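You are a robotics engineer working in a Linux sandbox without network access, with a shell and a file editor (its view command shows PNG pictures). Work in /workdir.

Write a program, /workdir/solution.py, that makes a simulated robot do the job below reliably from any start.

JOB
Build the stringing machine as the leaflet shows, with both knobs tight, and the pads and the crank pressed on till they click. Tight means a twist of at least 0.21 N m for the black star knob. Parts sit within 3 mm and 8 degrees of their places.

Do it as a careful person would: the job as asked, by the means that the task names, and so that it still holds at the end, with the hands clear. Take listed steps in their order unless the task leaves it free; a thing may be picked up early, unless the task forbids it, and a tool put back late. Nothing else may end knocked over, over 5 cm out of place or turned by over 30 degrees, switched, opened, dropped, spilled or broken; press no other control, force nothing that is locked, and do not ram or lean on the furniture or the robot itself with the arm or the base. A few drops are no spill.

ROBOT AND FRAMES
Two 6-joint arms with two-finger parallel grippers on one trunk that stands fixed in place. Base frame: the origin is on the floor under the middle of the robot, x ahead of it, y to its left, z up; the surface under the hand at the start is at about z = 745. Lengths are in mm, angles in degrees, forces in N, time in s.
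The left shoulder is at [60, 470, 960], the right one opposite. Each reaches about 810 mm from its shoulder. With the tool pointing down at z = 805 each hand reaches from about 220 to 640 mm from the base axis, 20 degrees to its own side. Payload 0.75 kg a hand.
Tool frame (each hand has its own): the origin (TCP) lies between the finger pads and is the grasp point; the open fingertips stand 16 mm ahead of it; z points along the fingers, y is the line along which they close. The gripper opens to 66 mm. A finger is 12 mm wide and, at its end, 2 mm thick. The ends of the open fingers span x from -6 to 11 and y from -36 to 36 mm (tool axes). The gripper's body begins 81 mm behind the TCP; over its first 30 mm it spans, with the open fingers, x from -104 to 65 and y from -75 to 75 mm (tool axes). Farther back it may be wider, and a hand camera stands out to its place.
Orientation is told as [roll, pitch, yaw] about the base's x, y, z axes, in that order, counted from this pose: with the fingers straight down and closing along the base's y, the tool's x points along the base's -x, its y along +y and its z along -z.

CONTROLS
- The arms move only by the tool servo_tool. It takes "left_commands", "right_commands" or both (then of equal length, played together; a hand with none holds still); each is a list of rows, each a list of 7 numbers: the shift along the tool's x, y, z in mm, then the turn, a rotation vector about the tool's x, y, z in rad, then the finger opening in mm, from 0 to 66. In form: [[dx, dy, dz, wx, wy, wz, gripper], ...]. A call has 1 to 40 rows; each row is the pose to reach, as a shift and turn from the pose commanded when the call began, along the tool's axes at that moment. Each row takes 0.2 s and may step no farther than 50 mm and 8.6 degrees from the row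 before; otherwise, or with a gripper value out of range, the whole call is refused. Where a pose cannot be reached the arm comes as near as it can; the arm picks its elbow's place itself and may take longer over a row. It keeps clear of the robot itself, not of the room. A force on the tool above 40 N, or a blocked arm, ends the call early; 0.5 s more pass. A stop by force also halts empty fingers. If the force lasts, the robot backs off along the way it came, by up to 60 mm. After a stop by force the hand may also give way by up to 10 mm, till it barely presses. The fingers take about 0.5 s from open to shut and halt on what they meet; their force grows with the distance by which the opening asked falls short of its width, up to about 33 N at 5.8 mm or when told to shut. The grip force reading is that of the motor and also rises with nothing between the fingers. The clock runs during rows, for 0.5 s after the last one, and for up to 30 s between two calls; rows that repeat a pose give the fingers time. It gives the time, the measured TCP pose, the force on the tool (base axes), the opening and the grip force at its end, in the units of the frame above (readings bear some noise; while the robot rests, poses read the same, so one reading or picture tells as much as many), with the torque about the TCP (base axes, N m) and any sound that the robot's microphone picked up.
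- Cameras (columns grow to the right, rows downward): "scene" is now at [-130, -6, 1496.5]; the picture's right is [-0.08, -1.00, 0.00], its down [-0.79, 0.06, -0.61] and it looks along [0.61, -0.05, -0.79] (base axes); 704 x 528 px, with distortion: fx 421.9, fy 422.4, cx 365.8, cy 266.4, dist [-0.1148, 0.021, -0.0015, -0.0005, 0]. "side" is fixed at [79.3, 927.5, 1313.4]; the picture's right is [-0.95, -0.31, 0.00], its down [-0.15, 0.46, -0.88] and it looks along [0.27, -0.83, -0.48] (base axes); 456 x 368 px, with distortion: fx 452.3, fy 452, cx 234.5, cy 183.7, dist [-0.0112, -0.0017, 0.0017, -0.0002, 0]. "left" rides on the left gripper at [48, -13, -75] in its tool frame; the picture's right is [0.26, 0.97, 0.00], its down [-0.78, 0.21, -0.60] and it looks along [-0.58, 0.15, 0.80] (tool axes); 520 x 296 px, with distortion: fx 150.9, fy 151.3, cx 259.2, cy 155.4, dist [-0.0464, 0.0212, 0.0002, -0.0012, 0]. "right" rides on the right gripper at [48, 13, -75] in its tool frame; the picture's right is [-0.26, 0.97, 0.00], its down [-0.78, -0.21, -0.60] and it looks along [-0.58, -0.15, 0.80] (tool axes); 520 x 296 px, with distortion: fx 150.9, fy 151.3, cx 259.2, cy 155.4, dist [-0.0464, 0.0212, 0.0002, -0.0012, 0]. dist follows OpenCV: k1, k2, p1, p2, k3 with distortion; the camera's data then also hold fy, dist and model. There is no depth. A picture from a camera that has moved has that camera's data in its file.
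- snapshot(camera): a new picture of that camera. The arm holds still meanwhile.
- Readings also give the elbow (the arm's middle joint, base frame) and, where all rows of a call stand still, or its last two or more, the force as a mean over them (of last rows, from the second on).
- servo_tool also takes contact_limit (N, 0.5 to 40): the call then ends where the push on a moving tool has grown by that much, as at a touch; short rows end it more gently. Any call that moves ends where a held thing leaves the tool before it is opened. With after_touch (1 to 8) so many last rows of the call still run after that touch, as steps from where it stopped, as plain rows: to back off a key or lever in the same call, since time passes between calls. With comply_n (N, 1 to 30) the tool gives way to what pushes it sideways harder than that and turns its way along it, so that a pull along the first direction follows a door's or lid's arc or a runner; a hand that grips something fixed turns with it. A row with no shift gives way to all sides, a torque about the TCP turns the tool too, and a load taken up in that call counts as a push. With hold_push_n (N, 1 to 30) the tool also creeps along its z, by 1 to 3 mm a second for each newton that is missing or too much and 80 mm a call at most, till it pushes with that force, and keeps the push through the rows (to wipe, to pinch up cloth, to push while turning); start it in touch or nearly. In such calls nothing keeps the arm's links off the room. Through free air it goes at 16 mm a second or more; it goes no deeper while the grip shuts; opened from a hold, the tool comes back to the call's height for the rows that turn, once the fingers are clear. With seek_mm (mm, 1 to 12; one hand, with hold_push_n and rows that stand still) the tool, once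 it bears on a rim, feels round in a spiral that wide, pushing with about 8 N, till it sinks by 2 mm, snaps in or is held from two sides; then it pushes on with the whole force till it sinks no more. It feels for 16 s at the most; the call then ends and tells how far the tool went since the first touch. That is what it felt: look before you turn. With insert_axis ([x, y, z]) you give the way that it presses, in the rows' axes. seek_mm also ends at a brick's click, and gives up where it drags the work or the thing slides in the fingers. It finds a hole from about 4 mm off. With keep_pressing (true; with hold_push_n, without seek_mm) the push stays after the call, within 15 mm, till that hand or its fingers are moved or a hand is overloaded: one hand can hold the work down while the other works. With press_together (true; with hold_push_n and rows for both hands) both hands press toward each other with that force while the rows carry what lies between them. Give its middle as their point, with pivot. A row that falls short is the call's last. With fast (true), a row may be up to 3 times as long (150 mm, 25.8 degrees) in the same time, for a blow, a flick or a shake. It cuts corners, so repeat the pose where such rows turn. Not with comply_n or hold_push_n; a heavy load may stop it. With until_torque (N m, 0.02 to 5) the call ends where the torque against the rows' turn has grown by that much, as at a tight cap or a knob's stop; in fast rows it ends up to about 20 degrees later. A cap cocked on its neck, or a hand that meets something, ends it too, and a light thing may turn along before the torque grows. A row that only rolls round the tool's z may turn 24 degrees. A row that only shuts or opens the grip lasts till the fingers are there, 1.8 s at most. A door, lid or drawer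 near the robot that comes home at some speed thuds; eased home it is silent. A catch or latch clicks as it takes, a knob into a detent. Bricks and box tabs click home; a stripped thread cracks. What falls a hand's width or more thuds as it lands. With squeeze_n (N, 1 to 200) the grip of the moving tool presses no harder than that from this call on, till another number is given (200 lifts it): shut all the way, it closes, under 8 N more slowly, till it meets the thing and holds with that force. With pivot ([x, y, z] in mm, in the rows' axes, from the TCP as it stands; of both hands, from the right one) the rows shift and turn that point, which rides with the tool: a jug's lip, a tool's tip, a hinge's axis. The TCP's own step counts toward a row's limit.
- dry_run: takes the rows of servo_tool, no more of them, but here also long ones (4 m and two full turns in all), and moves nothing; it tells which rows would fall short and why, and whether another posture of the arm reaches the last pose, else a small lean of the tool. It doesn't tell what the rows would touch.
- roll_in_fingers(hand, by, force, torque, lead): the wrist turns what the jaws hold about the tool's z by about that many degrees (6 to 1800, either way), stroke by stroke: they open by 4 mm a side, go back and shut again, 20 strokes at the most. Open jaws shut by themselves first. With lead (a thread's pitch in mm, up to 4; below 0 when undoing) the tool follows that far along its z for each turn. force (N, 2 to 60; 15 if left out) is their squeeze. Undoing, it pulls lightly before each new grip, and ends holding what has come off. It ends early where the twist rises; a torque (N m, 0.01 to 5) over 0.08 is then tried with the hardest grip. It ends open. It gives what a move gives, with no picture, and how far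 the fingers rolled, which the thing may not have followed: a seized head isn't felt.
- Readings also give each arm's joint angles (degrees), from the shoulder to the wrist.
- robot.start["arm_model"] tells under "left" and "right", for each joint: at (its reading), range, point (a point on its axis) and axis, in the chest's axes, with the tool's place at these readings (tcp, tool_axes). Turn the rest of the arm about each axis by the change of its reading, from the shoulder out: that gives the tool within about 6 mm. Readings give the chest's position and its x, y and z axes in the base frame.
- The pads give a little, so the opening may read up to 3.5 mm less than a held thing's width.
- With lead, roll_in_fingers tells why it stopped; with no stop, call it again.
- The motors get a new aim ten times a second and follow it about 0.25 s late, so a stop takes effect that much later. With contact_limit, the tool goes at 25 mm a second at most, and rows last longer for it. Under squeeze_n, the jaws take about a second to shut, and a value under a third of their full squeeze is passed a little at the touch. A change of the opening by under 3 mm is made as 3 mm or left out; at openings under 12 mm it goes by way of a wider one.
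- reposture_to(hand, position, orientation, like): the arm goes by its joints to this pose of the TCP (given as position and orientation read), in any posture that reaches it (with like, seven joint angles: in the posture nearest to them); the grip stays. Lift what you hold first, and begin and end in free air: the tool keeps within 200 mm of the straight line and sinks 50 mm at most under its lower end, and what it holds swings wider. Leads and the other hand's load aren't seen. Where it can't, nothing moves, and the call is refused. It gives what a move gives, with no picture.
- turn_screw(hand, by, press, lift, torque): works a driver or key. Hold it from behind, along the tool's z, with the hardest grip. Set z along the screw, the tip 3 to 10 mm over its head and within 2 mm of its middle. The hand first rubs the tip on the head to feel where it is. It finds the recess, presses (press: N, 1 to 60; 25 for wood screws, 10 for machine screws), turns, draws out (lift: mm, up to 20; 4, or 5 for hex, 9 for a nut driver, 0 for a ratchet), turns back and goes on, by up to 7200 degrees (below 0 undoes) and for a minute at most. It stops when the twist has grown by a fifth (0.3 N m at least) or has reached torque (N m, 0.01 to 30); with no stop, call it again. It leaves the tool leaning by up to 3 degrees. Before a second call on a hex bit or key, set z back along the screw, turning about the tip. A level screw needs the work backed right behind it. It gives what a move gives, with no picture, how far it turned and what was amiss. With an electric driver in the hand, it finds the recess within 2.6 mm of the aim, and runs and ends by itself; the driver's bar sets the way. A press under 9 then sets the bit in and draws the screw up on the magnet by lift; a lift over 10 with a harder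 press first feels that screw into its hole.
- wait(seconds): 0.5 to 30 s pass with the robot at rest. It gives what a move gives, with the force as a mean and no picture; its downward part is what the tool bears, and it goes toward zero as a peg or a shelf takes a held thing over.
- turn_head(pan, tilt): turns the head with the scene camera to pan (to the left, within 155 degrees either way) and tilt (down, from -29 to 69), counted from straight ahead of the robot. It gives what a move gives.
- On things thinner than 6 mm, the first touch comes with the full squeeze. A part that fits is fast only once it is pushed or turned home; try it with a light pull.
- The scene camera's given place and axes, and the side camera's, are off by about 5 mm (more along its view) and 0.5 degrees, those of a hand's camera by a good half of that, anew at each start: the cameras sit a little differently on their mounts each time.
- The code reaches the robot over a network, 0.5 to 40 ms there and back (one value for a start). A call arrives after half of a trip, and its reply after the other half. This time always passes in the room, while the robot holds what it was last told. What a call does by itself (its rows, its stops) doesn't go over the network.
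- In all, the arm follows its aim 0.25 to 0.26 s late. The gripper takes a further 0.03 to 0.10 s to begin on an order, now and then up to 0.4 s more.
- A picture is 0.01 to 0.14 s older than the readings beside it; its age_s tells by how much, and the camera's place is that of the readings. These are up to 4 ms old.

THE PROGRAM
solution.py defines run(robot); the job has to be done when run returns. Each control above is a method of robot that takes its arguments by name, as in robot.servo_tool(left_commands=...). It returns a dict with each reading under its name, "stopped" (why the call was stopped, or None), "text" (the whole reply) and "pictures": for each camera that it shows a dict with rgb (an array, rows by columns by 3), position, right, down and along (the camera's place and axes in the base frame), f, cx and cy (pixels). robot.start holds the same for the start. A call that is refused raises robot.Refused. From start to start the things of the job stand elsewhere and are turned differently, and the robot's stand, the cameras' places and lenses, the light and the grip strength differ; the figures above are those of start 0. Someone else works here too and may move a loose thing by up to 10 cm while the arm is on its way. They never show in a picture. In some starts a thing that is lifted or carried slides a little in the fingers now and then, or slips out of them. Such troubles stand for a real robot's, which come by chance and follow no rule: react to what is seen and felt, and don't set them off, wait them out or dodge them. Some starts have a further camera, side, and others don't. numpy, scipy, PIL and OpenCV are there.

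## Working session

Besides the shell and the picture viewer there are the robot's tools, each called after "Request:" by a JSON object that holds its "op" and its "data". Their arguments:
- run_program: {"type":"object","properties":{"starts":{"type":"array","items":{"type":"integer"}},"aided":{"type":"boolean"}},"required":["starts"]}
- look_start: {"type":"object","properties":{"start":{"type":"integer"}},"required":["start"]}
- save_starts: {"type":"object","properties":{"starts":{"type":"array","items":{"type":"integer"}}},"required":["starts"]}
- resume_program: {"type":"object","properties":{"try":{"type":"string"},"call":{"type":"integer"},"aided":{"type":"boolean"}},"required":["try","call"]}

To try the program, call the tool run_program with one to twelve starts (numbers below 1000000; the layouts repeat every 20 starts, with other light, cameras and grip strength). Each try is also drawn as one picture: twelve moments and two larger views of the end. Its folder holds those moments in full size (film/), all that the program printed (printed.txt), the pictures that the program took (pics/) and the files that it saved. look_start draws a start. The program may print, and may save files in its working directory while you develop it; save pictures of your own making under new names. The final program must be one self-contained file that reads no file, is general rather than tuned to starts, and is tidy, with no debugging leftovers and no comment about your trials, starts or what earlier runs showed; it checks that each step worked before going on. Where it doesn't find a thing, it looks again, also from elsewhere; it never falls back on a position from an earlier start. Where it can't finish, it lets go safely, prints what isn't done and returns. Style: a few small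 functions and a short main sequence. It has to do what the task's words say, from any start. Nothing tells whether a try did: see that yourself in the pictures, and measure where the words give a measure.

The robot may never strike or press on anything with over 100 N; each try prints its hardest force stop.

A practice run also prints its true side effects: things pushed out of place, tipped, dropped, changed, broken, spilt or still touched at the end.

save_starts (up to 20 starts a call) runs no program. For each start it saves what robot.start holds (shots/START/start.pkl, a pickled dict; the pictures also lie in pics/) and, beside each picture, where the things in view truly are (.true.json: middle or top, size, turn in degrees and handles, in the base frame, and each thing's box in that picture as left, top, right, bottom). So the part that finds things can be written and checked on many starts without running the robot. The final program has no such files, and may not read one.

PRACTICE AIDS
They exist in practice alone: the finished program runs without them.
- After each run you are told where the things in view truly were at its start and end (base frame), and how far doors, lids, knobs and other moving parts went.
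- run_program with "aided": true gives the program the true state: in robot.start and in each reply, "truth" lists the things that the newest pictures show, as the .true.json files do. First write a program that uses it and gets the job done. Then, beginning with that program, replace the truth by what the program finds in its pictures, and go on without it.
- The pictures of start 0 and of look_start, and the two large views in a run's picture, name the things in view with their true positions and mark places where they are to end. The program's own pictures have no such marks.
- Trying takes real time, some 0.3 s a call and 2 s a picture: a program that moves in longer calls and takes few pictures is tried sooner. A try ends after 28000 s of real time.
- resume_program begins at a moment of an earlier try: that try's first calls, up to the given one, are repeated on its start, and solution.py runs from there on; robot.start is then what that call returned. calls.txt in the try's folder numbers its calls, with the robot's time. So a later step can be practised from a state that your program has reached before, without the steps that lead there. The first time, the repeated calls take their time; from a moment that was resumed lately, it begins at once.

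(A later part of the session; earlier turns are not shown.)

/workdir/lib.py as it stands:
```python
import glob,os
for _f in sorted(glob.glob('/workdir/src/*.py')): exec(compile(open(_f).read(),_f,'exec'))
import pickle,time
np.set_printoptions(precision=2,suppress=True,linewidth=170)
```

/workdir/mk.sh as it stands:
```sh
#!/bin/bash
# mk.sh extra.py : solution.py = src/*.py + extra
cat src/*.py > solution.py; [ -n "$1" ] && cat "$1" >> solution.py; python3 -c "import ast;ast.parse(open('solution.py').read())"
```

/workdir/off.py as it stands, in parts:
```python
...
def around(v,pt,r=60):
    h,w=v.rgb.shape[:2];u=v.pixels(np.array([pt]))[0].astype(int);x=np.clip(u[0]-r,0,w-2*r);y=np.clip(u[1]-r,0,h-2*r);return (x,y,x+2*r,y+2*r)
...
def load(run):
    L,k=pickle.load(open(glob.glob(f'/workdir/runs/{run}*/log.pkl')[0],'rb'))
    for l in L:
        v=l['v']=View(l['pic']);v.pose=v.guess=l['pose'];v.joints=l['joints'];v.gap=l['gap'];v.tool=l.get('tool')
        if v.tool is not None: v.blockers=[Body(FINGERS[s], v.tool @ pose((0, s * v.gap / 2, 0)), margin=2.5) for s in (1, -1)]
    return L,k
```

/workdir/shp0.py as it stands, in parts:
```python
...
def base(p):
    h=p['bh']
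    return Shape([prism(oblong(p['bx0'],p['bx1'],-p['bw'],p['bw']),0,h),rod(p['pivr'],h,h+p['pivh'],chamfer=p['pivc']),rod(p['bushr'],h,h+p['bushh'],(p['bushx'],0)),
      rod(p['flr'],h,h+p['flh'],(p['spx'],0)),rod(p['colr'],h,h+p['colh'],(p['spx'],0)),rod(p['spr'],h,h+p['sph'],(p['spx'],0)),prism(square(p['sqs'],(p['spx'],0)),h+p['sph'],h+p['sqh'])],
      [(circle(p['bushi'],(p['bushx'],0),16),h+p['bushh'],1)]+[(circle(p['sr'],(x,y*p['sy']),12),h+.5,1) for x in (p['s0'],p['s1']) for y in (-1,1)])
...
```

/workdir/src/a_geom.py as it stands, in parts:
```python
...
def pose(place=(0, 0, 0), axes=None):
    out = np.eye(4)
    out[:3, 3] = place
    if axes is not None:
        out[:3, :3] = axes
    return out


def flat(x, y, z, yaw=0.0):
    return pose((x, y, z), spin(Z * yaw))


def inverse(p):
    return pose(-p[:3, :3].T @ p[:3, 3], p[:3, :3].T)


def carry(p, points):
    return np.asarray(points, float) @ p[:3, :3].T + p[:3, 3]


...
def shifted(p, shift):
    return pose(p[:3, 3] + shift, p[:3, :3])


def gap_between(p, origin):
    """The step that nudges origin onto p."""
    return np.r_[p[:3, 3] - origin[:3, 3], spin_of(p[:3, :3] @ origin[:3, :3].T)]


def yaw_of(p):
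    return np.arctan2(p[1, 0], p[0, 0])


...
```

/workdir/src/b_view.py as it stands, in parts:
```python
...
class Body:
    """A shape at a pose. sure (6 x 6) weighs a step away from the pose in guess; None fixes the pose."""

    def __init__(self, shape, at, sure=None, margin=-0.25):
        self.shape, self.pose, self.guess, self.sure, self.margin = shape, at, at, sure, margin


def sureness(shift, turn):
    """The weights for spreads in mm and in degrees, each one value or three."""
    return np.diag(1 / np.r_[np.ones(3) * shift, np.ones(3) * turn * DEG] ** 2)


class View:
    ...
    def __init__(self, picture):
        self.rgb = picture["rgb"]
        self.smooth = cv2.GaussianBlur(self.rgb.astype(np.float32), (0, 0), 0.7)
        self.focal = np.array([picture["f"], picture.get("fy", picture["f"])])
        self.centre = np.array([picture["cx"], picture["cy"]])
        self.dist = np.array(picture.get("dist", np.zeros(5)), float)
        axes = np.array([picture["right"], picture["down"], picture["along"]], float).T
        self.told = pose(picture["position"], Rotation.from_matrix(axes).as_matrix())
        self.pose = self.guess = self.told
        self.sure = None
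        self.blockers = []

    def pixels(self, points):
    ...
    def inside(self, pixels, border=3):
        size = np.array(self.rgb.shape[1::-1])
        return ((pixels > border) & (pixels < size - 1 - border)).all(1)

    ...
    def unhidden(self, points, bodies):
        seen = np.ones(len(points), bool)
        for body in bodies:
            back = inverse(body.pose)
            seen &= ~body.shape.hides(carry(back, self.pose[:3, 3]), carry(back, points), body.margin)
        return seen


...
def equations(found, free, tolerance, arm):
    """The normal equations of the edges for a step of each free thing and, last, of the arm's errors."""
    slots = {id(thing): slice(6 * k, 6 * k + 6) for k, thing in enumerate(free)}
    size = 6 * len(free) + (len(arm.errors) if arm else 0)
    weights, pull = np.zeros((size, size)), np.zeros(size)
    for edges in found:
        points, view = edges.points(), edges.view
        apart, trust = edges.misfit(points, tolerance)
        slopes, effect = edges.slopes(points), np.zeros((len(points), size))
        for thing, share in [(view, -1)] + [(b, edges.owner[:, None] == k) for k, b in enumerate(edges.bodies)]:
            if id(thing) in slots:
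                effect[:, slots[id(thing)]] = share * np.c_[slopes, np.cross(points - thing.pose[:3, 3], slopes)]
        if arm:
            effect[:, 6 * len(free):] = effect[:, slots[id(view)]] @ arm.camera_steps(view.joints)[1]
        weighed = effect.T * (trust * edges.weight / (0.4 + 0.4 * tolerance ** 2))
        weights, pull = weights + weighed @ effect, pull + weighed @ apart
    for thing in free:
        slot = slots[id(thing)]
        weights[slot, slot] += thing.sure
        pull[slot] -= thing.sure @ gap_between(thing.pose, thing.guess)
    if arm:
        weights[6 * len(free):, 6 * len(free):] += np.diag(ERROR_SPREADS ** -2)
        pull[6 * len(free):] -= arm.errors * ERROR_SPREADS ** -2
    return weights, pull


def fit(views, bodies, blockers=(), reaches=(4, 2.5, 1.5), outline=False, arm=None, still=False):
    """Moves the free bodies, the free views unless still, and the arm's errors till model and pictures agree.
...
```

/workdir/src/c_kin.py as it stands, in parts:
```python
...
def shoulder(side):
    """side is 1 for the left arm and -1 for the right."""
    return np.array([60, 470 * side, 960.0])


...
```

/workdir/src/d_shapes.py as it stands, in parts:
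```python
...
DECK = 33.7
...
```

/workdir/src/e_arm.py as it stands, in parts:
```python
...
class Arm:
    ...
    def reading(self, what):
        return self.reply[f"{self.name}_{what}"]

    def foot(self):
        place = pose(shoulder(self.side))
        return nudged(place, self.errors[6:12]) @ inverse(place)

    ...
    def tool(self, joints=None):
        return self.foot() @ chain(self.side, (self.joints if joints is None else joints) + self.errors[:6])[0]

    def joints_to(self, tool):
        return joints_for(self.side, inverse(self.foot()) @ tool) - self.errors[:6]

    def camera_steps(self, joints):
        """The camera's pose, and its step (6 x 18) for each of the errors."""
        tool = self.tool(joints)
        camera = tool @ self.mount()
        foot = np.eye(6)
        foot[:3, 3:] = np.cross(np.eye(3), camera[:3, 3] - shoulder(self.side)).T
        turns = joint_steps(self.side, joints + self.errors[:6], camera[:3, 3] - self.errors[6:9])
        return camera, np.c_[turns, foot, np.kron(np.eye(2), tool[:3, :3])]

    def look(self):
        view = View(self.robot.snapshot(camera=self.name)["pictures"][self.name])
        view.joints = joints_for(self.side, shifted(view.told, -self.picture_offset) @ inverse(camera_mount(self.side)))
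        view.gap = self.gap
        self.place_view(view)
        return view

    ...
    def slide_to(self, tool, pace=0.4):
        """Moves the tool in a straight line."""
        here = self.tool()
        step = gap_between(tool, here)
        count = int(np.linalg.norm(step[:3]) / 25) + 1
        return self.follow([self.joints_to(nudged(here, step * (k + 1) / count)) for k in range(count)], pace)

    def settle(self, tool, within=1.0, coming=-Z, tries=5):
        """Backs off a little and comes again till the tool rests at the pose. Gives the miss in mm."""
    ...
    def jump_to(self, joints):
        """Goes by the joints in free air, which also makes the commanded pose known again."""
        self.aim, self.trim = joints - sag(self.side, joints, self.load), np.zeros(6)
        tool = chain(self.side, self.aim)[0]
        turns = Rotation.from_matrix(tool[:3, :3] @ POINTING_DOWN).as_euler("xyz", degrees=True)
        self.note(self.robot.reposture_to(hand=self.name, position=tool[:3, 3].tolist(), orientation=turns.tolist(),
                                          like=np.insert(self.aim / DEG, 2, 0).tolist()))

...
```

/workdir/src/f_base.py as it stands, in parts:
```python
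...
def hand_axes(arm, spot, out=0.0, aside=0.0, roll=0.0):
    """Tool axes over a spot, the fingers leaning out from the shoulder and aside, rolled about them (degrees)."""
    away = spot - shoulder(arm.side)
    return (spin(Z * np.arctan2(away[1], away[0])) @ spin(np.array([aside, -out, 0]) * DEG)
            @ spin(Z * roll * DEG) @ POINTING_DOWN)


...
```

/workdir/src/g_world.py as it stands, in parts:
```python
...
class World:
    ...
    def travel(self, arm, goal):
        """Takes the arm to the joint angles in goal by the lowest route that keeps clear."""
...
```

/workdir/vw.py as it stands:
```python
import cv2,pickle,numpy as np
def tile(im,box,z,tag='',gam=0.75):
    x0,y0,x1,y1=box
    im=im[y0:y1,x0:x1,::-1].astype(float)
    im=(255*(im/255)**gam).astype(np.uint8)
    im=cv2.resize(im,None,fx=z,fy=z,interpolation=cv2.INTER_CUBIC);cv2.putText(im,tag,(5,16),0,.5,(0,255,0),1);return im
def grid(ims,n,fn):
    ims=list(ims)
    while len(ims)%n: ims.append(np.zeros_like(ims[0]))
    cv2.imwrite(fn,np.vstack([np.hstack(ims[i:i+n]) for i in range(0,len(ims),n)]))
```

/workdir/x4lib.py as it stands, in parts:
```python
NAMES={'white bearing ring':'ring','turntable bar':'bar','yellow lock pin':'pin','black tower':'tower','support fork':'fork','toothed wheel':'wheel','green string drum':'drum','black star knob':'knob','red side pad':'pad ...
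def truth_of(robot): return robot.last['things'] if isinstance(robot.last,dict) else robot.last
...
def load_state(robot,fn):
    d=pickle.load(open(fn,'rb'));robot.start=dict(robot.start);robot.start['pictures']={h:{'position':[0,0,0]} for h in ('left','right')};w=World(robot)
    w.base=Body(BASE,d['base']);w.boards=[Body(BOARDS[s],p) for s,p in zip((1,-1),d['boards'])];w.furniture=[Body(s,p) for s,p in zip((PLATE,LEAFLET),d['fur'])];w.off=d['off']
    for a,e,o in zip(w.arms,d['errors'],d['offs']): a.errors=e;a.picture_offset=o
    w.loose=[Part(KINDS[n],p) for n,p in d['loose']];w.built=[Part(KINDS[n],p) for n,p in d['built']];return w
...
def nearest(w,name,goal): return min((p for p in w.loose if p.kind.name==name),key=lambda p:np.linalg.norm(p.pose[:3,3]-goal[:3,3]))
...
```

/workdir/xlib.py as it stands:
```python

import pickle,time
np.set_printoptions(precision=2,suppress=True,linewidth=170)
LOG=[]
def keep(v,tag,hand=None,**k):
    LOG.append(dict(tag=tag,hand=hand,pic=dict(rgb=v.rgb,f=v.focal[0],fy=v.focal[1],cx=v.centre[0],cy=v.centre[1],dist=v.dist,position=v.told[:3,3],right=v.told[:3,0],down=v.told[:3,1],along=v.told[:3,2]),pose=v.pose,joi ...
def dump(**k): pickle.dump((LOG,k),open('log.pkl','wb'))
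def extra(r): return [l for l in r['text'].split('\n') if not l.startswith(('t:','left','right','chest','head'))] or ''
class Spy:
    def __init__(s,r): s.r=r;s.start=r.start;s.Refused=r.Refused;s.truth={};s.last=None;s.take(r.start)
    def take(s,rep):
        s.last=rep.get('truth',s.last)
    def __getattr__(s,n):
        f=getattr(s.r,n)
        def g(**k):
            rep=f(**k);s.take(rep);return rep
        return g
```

View /workdir/v/a.png

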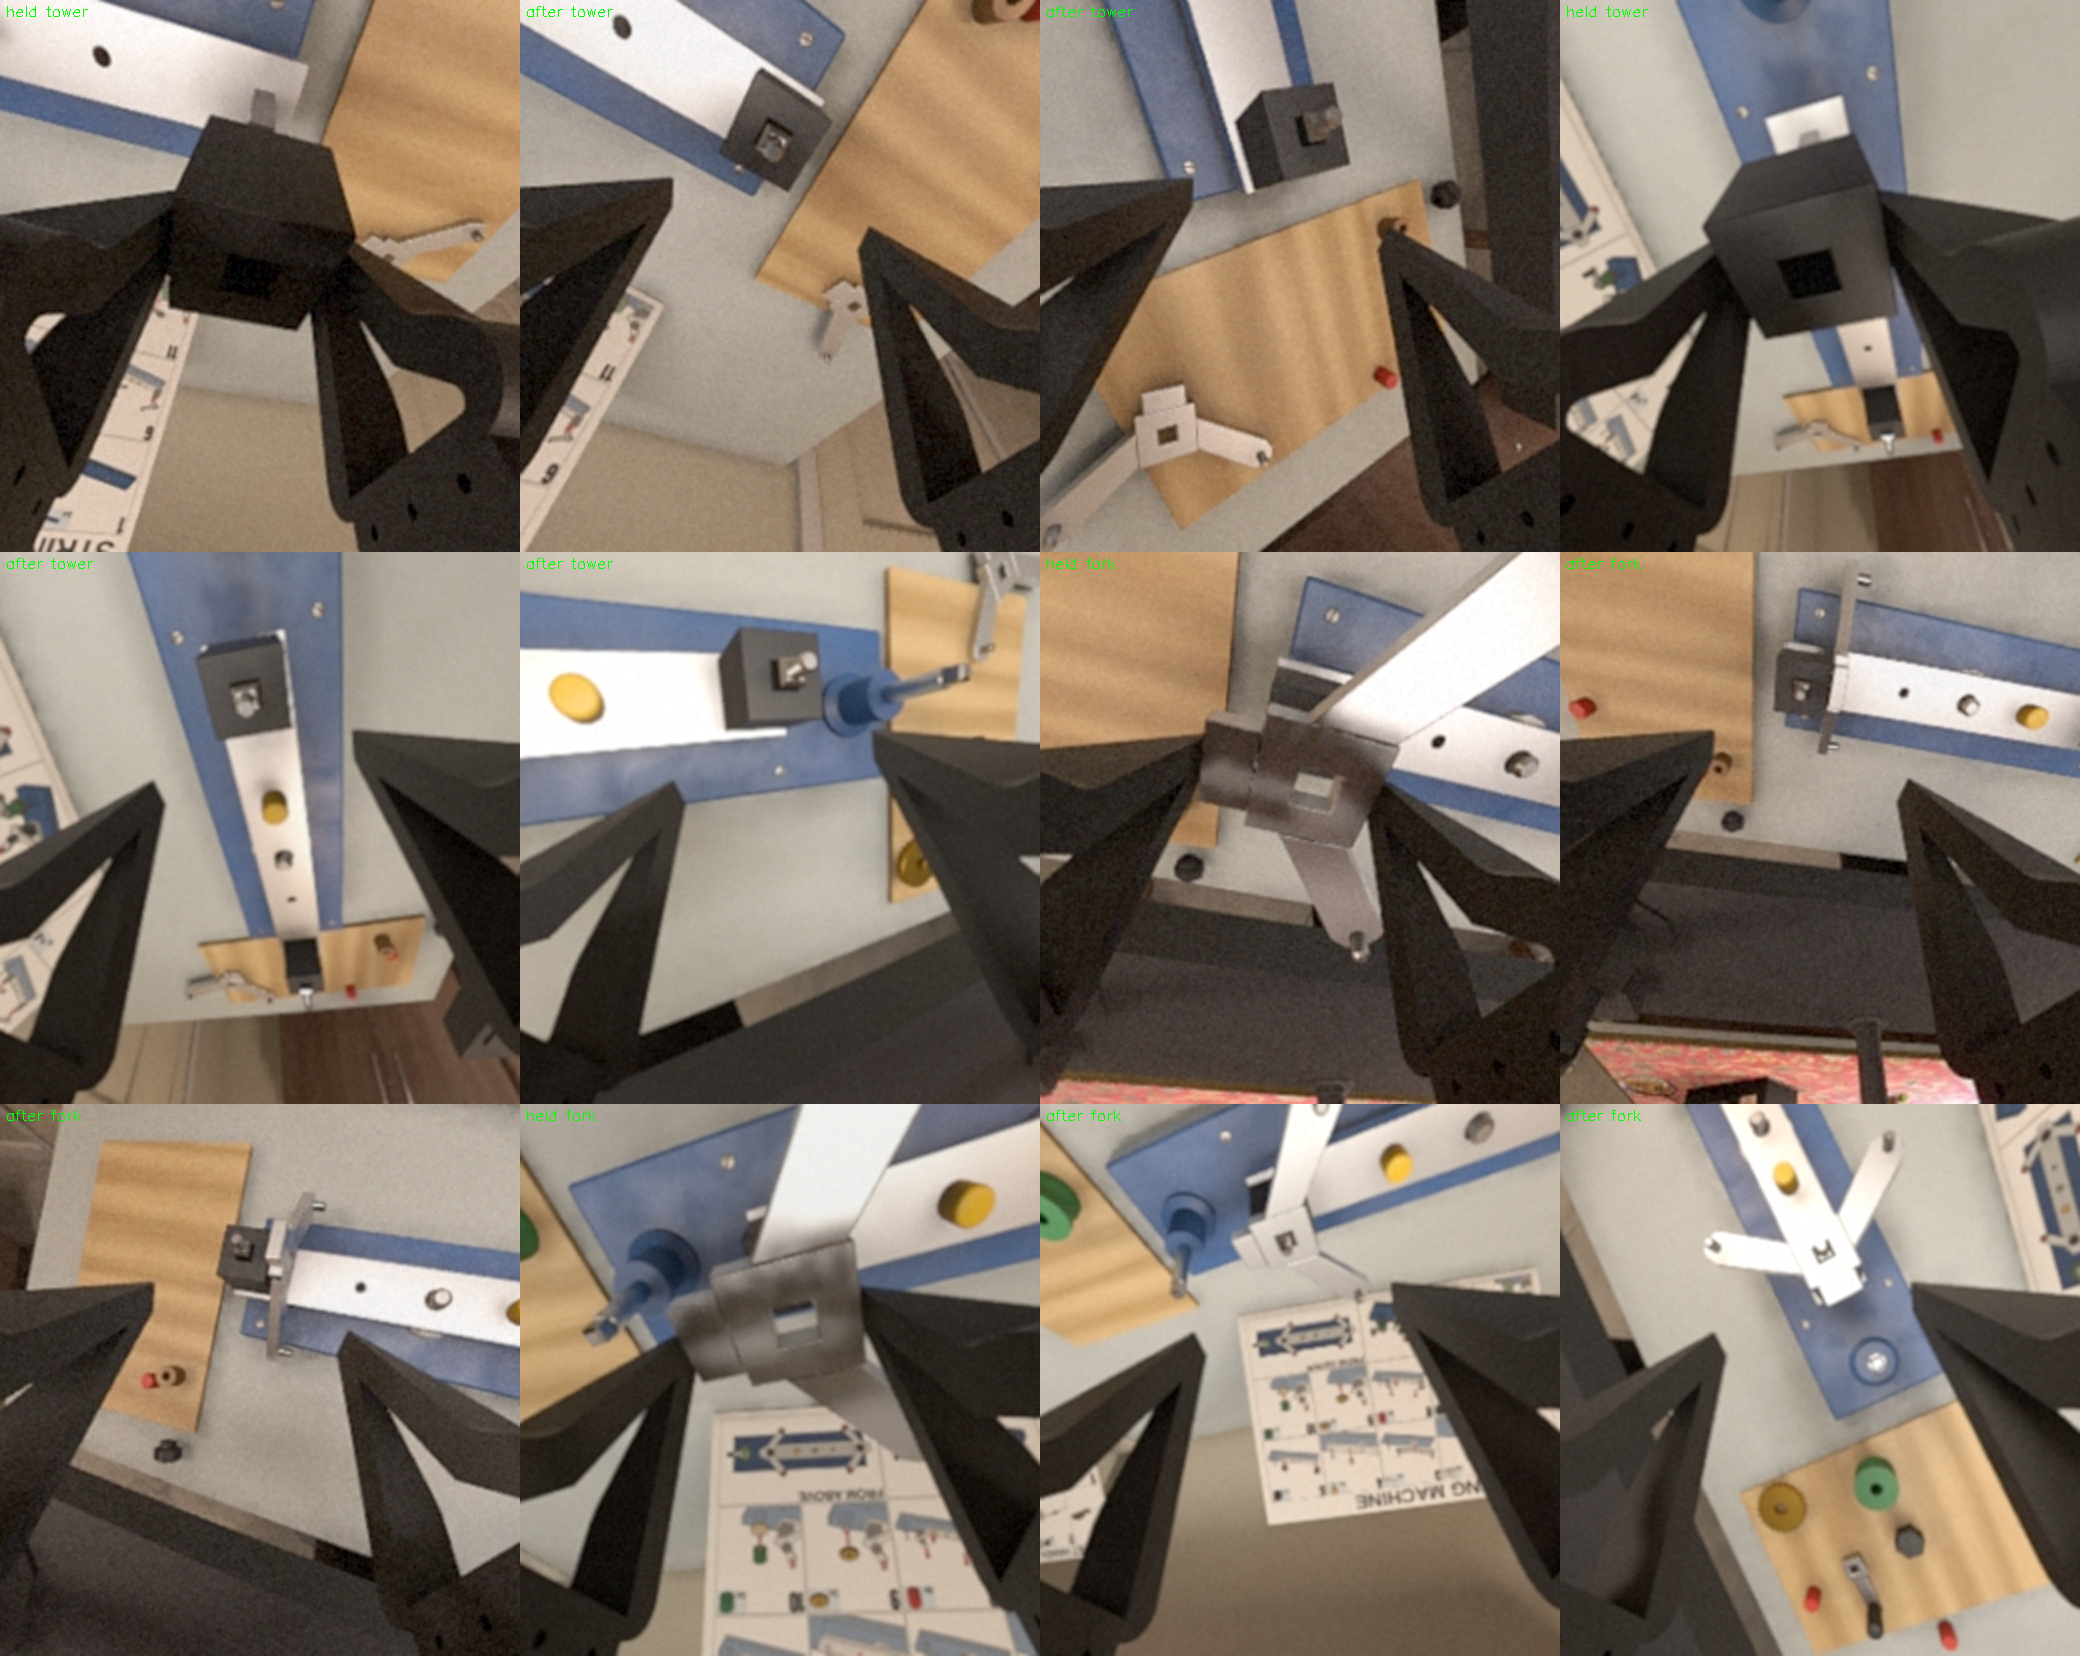

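```bash
cd /workdir && cat > t4.py <<'E'
from off import *
c=[]
for run in ('011','009','010','008'):
  L,k=load(run)
  B=k['base']
  for l in L:
    v=l['v']
    if run!='008' and l['tag'].split()[-1] in('pin','tower','bar') and l['tag'].startswith(('after','held')):
        for x in (-150,150):
            p=carry(B,[x,0,DECK+12+65]);u=v.pixels(p[None]);d=np.linalg.norm(p-v.pose[:3,3])
            if v.inside(u,25)[0] and v.unhidden(p[None],v.blockers)[0]: c.append((d,v,p,l['tag']))
    if l['tag']=='hover':
        pass
c.sort(key=lambda t:t[0])
ims=[tile(v.rgb,around(v,p,25),8,'%s %.0f'%(t,d)) for d,v,p,t in c[:12]]
grid(ims,4,'v/a.png')
E
python3 t4.py
```

```text
(no output)
```

View /workdir/v/a.png

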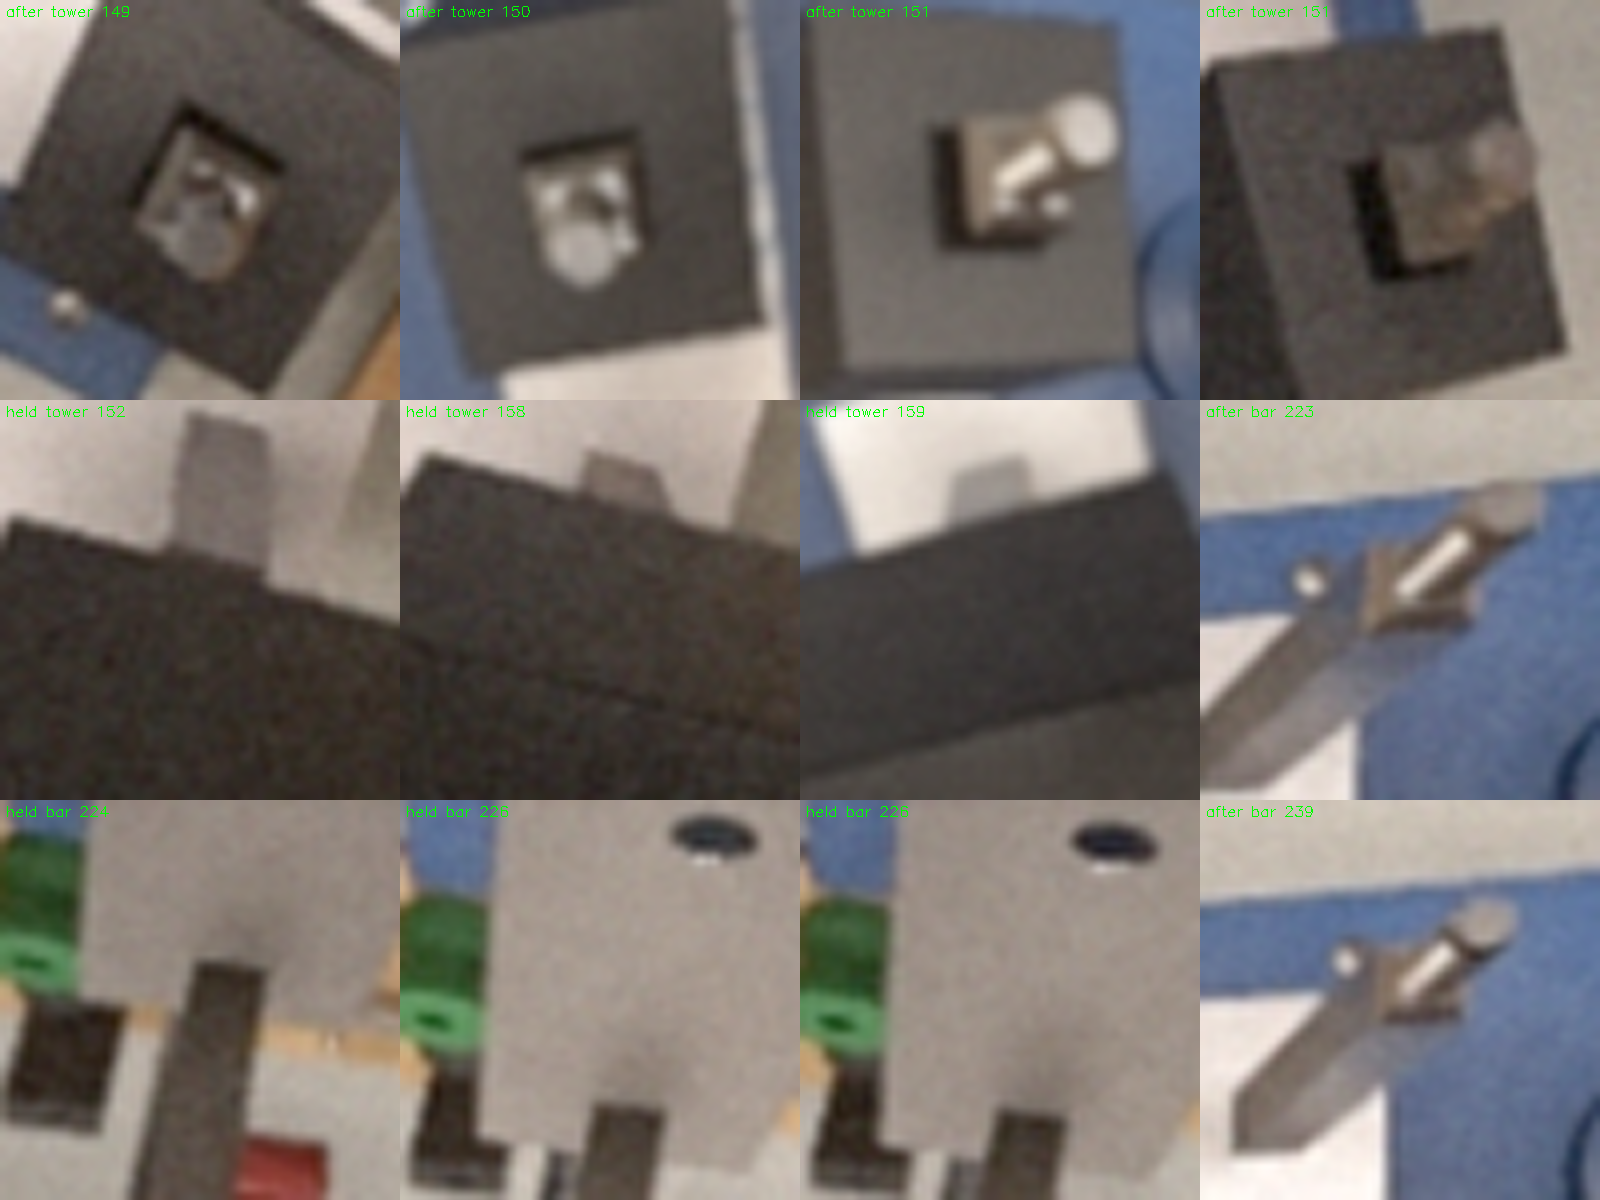

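```bash
cd /workdir && awk '$2>505 && $2<580' runs/011*/calls.txt | tr '\n' ';'; python3 - <<'E'
s=open('/workdir/src/b_view.py').read()
s=s.replace('''    """A shape at a pose. sure (6 x 6) weighs a step away from the pose in guess; None fixes the pose."""

    def __init__(self, shape, at, sure=None, margin=-0.25):
        self.shape, self.pose, self.guess, self.sure, self.margin = shape, at, at, sure, margin
''','''    """A shape at a pose. sure (6 x 6) weighs a step away from the pose in guess; None fixes the pose.

    With a parent, guess is told in the parent's frame.
    """

    def __init__(self, shape, at, sure=None, margin=-0.25):
        self.shape, self.pose, self.guess, self.sure, self.margin = shape, at, at, sure, margin
        self.parent = None
''')
s=s.replace('''        self.sure = None
        self.blockers = []
''','''        self.sure, self.parent, self.blockers = None, None, []
''')
s=s.replace('''        slot = slots[id(thing)]
        weights[slot, slot] += thing.sure
        pull[slot] -= thing.sure @ gap_between(thing.pose, thing.guess)
''','''        effect, guess = np.zeros((6, size)), thing.parent.pose @ thing.guess if thing.parent else thing.guess
        effect[:, slots[id(thing)]] = np.eye(6)
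        if id(thing.parent) in slots:
            effect[:, slots[id(thing.parent)]] = -levered(guess[:3, 3] - thing.parent.pose[:3, 3])
        weighed = effect.T @ thing.sure
        weights, pull = weights + weighed @ effect, pull - weighed @ gap_between(thing.pose, guess)
''')
open('/workdir/src/b_view.py','w').write(s)
s=open('/workdir/src/a_geom.py').read()
s=s.replace('''def yaw_of(p):''','''def levered(lever):
    """What a step (6 x 6) does at a point that lies a lever away."""
    steps = np.eye(6)
    steps[:3, 3:] = np.cross(np.eye(3), lever).T
    return steps


def yaw_of(p):''')
open('/workdir/src/a_geom.py','w').write(s)
s=open('/workdir/src/e_arm.py').read()
s=s.replace('''        foot = np.eye(6)
        foot[:3, 3:] = np.cross(np.eye(3), camera[:3, 3] - shoulder(self.side)).T
''','''        foot = levered(camera[:3, 3] - shoulder(self.side))
''')
open('/workdir/src/e_arm.py','w').write(s)
E
```

```text
225 505.5 s servo_tool;226 505.6 s snapshot;227 507.1 s servo_tool;228 508.6 s servo_tool;229 510.2 s servo_tool;230 511.8 s servo_tool;231 513.7 s servo_tool;232 517.4 s servo_tool;233 519.0 s servo_tool;234 522.5 s servo_tool;235 523.2 s reposture_to;236 524.7 s servo_tool;237 524.7 s snapshot;238 529.9 s servo_tool;239 530.8 s servo_tool;240 530.8 s snapshot;241 535.9 s servo_tool;242 540.8 s servo_tool;243 545.8 s servo_tool;244 550.7 s servo_tool;245 552.0 s servo_tool;246 552.1 s snapshot;247 557.2 s servo_tool;248 559.4 s servo_tool;249 559.4 s snapshot;250 564.5 s servo_tool;251 564.5 s snapshot;252 566.2 s servo_tool;253 567.8 s servo_tool;254 569.5 s servo_tool;255 570.6 s servo_tool;256 572.6 s servo_tool;257 577.7 s servo_tool;
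```

```bash
cd /workdir && cat > x5lib.py <<'E'
def resume(robot,fn,built):
    robot=Spy(robot);w=load_state(robot,fn);B=w.base.pose
    for a in w.arms: a.opening=66;a.jump_to(a.joints)
    w.built=[];w.P={}
    def add(key,name,parent,rel,sure):
        p=nearest(w,name,parent.pose@rel);w.loose.remove(p);p.parent=parent;p.guess=rel;p.pose=parent.pose@rel;p.sure=sure;w.built.append(p);w.P[key]=p;return p
    snug=sureness([.5,.5,.3],[.5,.5,3])
    add('ring','ring',w.base,flat(0,0,DECK),None);bar=add('bar','bar',w.base,flat(0,0,DECK+12),sureness([.5,.5,.3],[.7,.7,1.5]));add('pin','pin',w.base,flat(60,0,DECK+3.7),None)
    for x in (-150,150): add('tower%d'%x,'tower',bar,flat(x,0,14),snug)
    if 'forks' in built:
        for x in (-150,150): add('fork%d'%x,'fork',bar,flat(x,0,59,np.pi*(x>0)),snug)
    if 'knobs' in built:
        for x in (-150,150): add('knob%d'%x,'knob',bar,flat(x,0,68.2),None)
    return robot,w
def tr(robot,*names): return [(t['name'][-5:],t['centre'],t['yaw'],t['tilt']) for t in truth_of(robot) if NAMES.get(t['name']) in names]
def rel(p): return gap_between(inverse(p.parent.pose)@p.pose,p.guess)*[1,1,1,57.3,57.3,57.3]
def measure(w,v,held=None):
    v.sure=sureness(.7,.15);fit([v],[w.base,*w.boards,*w.built],[Body(held.shape,held.pose,margin=3)] if held else [],(4,2.5,1.5))
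E
cat > x5run.py <<'E'
def run(robot):
    robot,w=resume(robot,'/workdir/runs/011_start0/s0.pkl',());B=w.base.pose;a=w.arms[0];bar=w.P['bar']
    try:
      for at in ((-163,0),(-150,14)):
        spot=carry(B,[*at,DECK+71]);tool=pose(spot,hand_axes(a,spot,0,0,0))@pose((-5,0,-16));a.opening=0
        w.travel(a,a.joints_to(shifted(tool,Z*40)));a.slide_to(shifted(tool,Z*6));a.settle(shifted(tool,Z*4))
        for d in (0,3,6,9,12,15,18,22,26,10,-3):
            a.slide_to(shifted(tool,-Z*d),.2);v=a.look();measure(w,v);print(d,gap_between(a.tool(),tool)[:3],a.reading('contact_force'),rel(bar),tr(robot,'bar'))
        a.slide_to(shifted(tool,Z*40))
    finally: dump(base=B)
E
cat xlib.py x4lib.py x5lib.py x5run.py > x5.py; ./mk.sh x5.py
```

```text
(no output)
```

Request:
{"op": "resume_program", "data": {"try": "runs/011_start0", "call": 240, "aided": true}}

```text
start 0: the program ran to its end; ended at 599 s after 59 calls; force stops 0; side effects: none; picture: runs/012_start0/film.png
truly, at the start (base frame, mm): white bearing ring middle [398.0, 371.0, 760.0], turned -71.0 degrees; turntable bar middle [269.0, -31.0, 786.0], turned 95.0 degrees; yellow lock pin middle [268.0, 383.0, 775.0], turned 95.0 degrees; black tower middle [405.0, 284.0, 776.0], turned 18.0 degrees; support fork middle [558.0, 400.0, 765.0], turned 74.0 degrees; black tower middle [396.0, -413.0, 776.0], turned 90.0 degrees; support fork middle [564.0, -386.0, 765.0], turned -140.0 degrees; toothed wheel middle [276.0, -266.0, 759.0], turned 161.0 degrees; green string drum middle [386.0, -274.0, 771.0], turned 90.0 degrees; black star knob middle [230.0, 297.0, 759.0], turned 100.0 degrees; red side pad middle [303.0, 334.0, 764.0], turned 141.0 degrees; red side pad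 middle [357.0, 455.0, 764.0], turned 106.0 degrees; black star knob middle [391.0, -345.0, 765.0], turned 90.0 degrees; red side pad middle [383.0, -464.0, 755.0], turned -12.0 degrees; red side pad middle [264.0, -373.0, 764.0], turned -9.0 degrees; winding crank middle [324.0, -379.0, 774.0], turned -90.0 degrees
truly, at the end (base frame, mm): white bearing ring middle [436.0, 74.0, 785.0], turned -107.0 degrees; turntable bar middle [436.0, 74.0, 832.0], turned 93.0 degrees; yellow lock pin middle [438.0, 15.0, 811.0], turned -131.0 degrees; black tower middle [428.0, 225.0, 827.0], turned 94.0 degrees; support fork middle [558.0, 400.0, 765.0], turned 74.0 degrees; black tower middle [445.0, -75.0, 827.0], turned -178.0 degrees; support fork middle [564.0, -386.0, 765.0], turned -140.0 degrees; toothed wheel middle [276.0, -266.0, 759.0], turned 161.0 degrees; green string drum middle [386.0, -274.0, 771.0], turned 90.0 degrees; black star knob middle [230.0, 297.0, 759.0], turned 100.0 degrees; red side pad middle [303.0, 334.0, 764.0], turned 141.0 degrees; red side pad middle [357.0, 455.0, 764.0], turned 106.0 degrees; black star knob middle [391.0, -345.0, 765.0], turned 90.0 degrees; red side pad middle [383.0, -464.0, 755.0], turned -12.0 degrees; red side pad middle [264.0, -373.0, 764.0], turned -9.0 degrees; winding crank middle [324.0, -379.0, 774.0], turned -90.0 degrees
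.46  0.1   0.08  0.88 -2.56  0.59] [('e bar', [435.0, 76.0, 833.0], 91.0, 2)]
6 [ 2.73  3.72 -3.6 ] [1.7, 1.6, 6.8] [ 0.72  0.1  -0.06  1.1  -3.19  0.49] [('e bar', [435.0, 77.0, 833.0], 91.0, 3)]
9 [ 3.43  4.95 -6.33] [-5.2, 7.1, 4.9] [ 0.59  0.15 -0.11  0.91 -3.84  0.44] [('e bar', [435.0, 78.0, 834.0], 90.0, 5)]
12 [ 5.77  5.24 -6.94] [-7.8, 7.6, 7.7] [ 0.58  0.45 -0.07  1.94 -3.77 -0.12] [('e bar', [436.0, 78.0, 834.0], 90.0, 5)]
15 [ 7.93  5.22 -7.42] [-5.0, 6.9, 9.9] [ 0.53  0.47 -0.02  2.04 -4.03 -0.6 ] [('e bar', [436.0, 78.0, 834.0], 89.0, 5)]
18 [  8.47   4.98 -10.42] [6.7, 1.1, 13.1] [ 0.13  0.38 -0.06  0.64 -4.37 -0.34] [('e bar', [435.0, 78.0, 834.0], 89.0, 5)]
22 [  8.59   4.91 -10.41] [-0.1, 4.2, 15.7] [ 0.26  0.36  0.    0.63 -4.31 -0.37] [('e bar', [435.0, 78.0, 834.0], 89.0, 5)]
26 [  9.01   4.84 -10.5 ] [-2.0, 6.5, 21.5] [ 0.41  0.48 -0.03  0.53 -4.21 -0.41] [('e bar', [436.0, 78.0, 834.0], 89.0, 5)]
10 [ 2.35  3.94 -9.12] [-7.7, 7.8, 3.4] [-0.62  0.85  0.06  0.22 -2.41  0.39] [('e bar', [436.0, 77.0, 834.0], 92.0, 4)]
-3 [-0.45 -0.57  1.46] [0.0, 1.3, -6.2] [ 0.01  1.76 -0.    0.   -0.95  1.32] [('e bar', [436.0, 74.0, 832.0], 92.0, 0)]
0 [ 1.02 -0.63  1.15] [2.5, -0.5, 4.3] [ 0.62  0.85  0.1  -0.46 -0.59  1.46] [('e bar', [436.0, 74.0, 832.0], 92.0, 0)]
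3 [ 0.74  0.61 -1.57] [2.3, 1.7, 5.9] [ 0.49  0.92  0.15 -0.53 -1.57  1.43] [('e bar', [436.0, 75.0, 832.0], 92.0, 1)]
6 [ 1.45  0.73 -4.89] [1.4, 0.8, 5.1] [ 0.41  0.89  0.03 -0.48 -1.75  1.21] [('e bar', [436.0, 76.0, 833.0], 92.0, 3)]
9 [ 1.67  1.06 -7.3 ] [0.5, 0.6, 5.7] [-0.16  0.64  0.14 -0.27 -1.1   0.94] [('e bar', [436.0, 77.0, 833.0], 92.0, 4)]
12 [ 1.78  0.99 -9.41] [0.7, 1.3, 7.8] [-0.17  0.78  0.05  0.16 -0.88  0.86] [('e bar', [436.0, 78.0, 834.0], 92.0, 5)]
15 [ 3.74  0.85 -9.38] [6.3, -1.7, 12.0] [ 0.32  0.08  0.08 -0.82 -0.05  1.76] [('e bar', [437.0, 78.0, 834.0], 92.0, 5)]
18 [ 4.78  0.9  -9.17] [4.4, -0.1, 14.9] [ 0.48  0.2   0.14 -1.16  0.29  1.74] [('e bar', [438.0, 78.0, 834.0], 92.0, 5)]
22 [ 5.31  0.84 -9.15] [2.4, 0.4, 18.1] [ 0.27  0.39  0.14 -0.26  0.35  1.67] [('e bar', [438.0, 78.0, 834.0], 92.0, 5)]
26 [ 6.45  0.81 -9.25] [2.6, 1.4, 21.3] [ 0.44  0.33  0.18 -0.54  0.19  1.49] [('e bar', [438.0, 78.0, 834.0], 92.0, 6)]
10 [-0.39  1.43 -9.25] [-5.2, 4.0, 4.4] [ 0.24  0.42  0.07 -0.83  0.22  1.73] [('e bar', [436.0, 78.0, 834.0], 93.0, 5)]
-3 [-1.05 -1.23  0.93] [0.0, 0.5, -5.5] [ 0.6   0.65  0.11 -1.15 -0.59  2.44] [('e bar', [436.0, 74.0, 832.0], 93.0, 0)]
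```

```bash
cd /workdir && cat runs/012*/printed.txt | cut -c1-200 | head -14
```

```text
0 [1.56 0.93 2.12] [1.1, 1.4, 7.3] [ 0.14  0.24 -0.12  0.29 -1.44  0.78] [('e bar', [435.0, 76.0, 832.0], 91.0, 1)]
3 [ 2.82  2.68 -0.87] [0.1, 2.7, 7.2] [ 0.46  0.1   0.08  0.88 -2.56  0.59] [('e bar', [435.0, 76.0, 833.0], 91.0, 2)]
6 [ 2.73  3.72 -3.6 ] [1.7, 1.6, 6.8] [ 0.72  0.1  -0.06  1.1  -3.19  0.49] [('e bar', [435.0, 77.0, 833.0], 91.0, 3)]
9 [ 3.43  4.95 -6.33] [-5.2, 7.1, 4.9] [ 0.59  0.15 -0.11  0.91 -3.84  0.44] [('e bar', [435.0, 78.0, 834.0], 90.0, 5)]
12 [ 5.77  5.24 -6.94] [-7.8, 7.6, 7.7] [ 0.58  0.45 -0.07  1.94 -3.77 -0.12] [('e bar', [436.0, 78.0, 834.0], 90.0, 5)]
15 [ 7.93  5.22 -7.42] [-5.0, 6.9, 9.9] [ 0.53  0.47 -0.02  2.04 -4.03 -0.6 ] [('e bar', [436.0, 78.0, 834.0], 89.0, 5)]
18 [  8.47   4.98 -10.42] [6.7, 1.1, 13.1] [ 0.13  0.38 -0.06  0.64 -4.37 -0.34] [('e bar', [435.0, 78.0, 834.0], 89.0, 5)]
22 [  8.59   4.91 -10.41] [-0.1, 4.2, 15.7] [ 0.26  0.36  0.    0.63 -4.31 -0.37] [('e bar', [435.0, 78.0, 834.0], 89.0, 5)]
26 [  9.01   4.84 -10.5 ] [-2.0, 6.5, 21.5] [ 0.41  0.48 -0.03  0.53 -4.21 -0.41] [('e bar', [436.0, 78.0, 834.0], 89.0, 5)]
10 [ 2.35  3.94 -9.12] [-7.7, 7.8, 3.4] [-0.62  0.85  0.06  0.22 -2.41  0.39] [('e bar', [436.0, 77.0, 834.0], 92.0, 4)]
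-3 [-0.45 -0.57  1.46] [0.0, 1.3, -6.2] [ 0.01  1.76 -0.    0.   -0.95  1.32] [('e bar', [436.0, 74.0, 832.0], 92.0, 0)]
0 [ 1.02 -0.63  1.15] [2.5, -0.5, 4.3] [ 0.62  0.85  0.1  -0.46 -0.59  1.46] [('e bar', [436.0, 74.0, 832.0], 92.0, 0)]
3 [ 0.74  0.61 -1.57] [2.3, 1.7, 5.9] [ 0.49  0.92  0.15 -0.53 -1.57  1.43] [('e bar', [436.0, 75.0, 832.0], 92.0, 1)]
6 [ 1.45  0.73 -4.89] [1.4, 0.8, 5.1] [ 0.41  0.89  0.03 -0.48 -1.75  1.21] [('e bar', [436.0, 76.0, 833.0], 92.0, 3)]
```

```bash
cd /workdir
cat > t4.py <<'E'
from off import *
L,k=load('010')
ims=[tile(l['v'].rgb,(60,0,460,296),1.2,l['tag']) for l in L[:3]]
grid(ims,3,'v/a.png')
E
python3 t4.py
```

```text
(no output)
```

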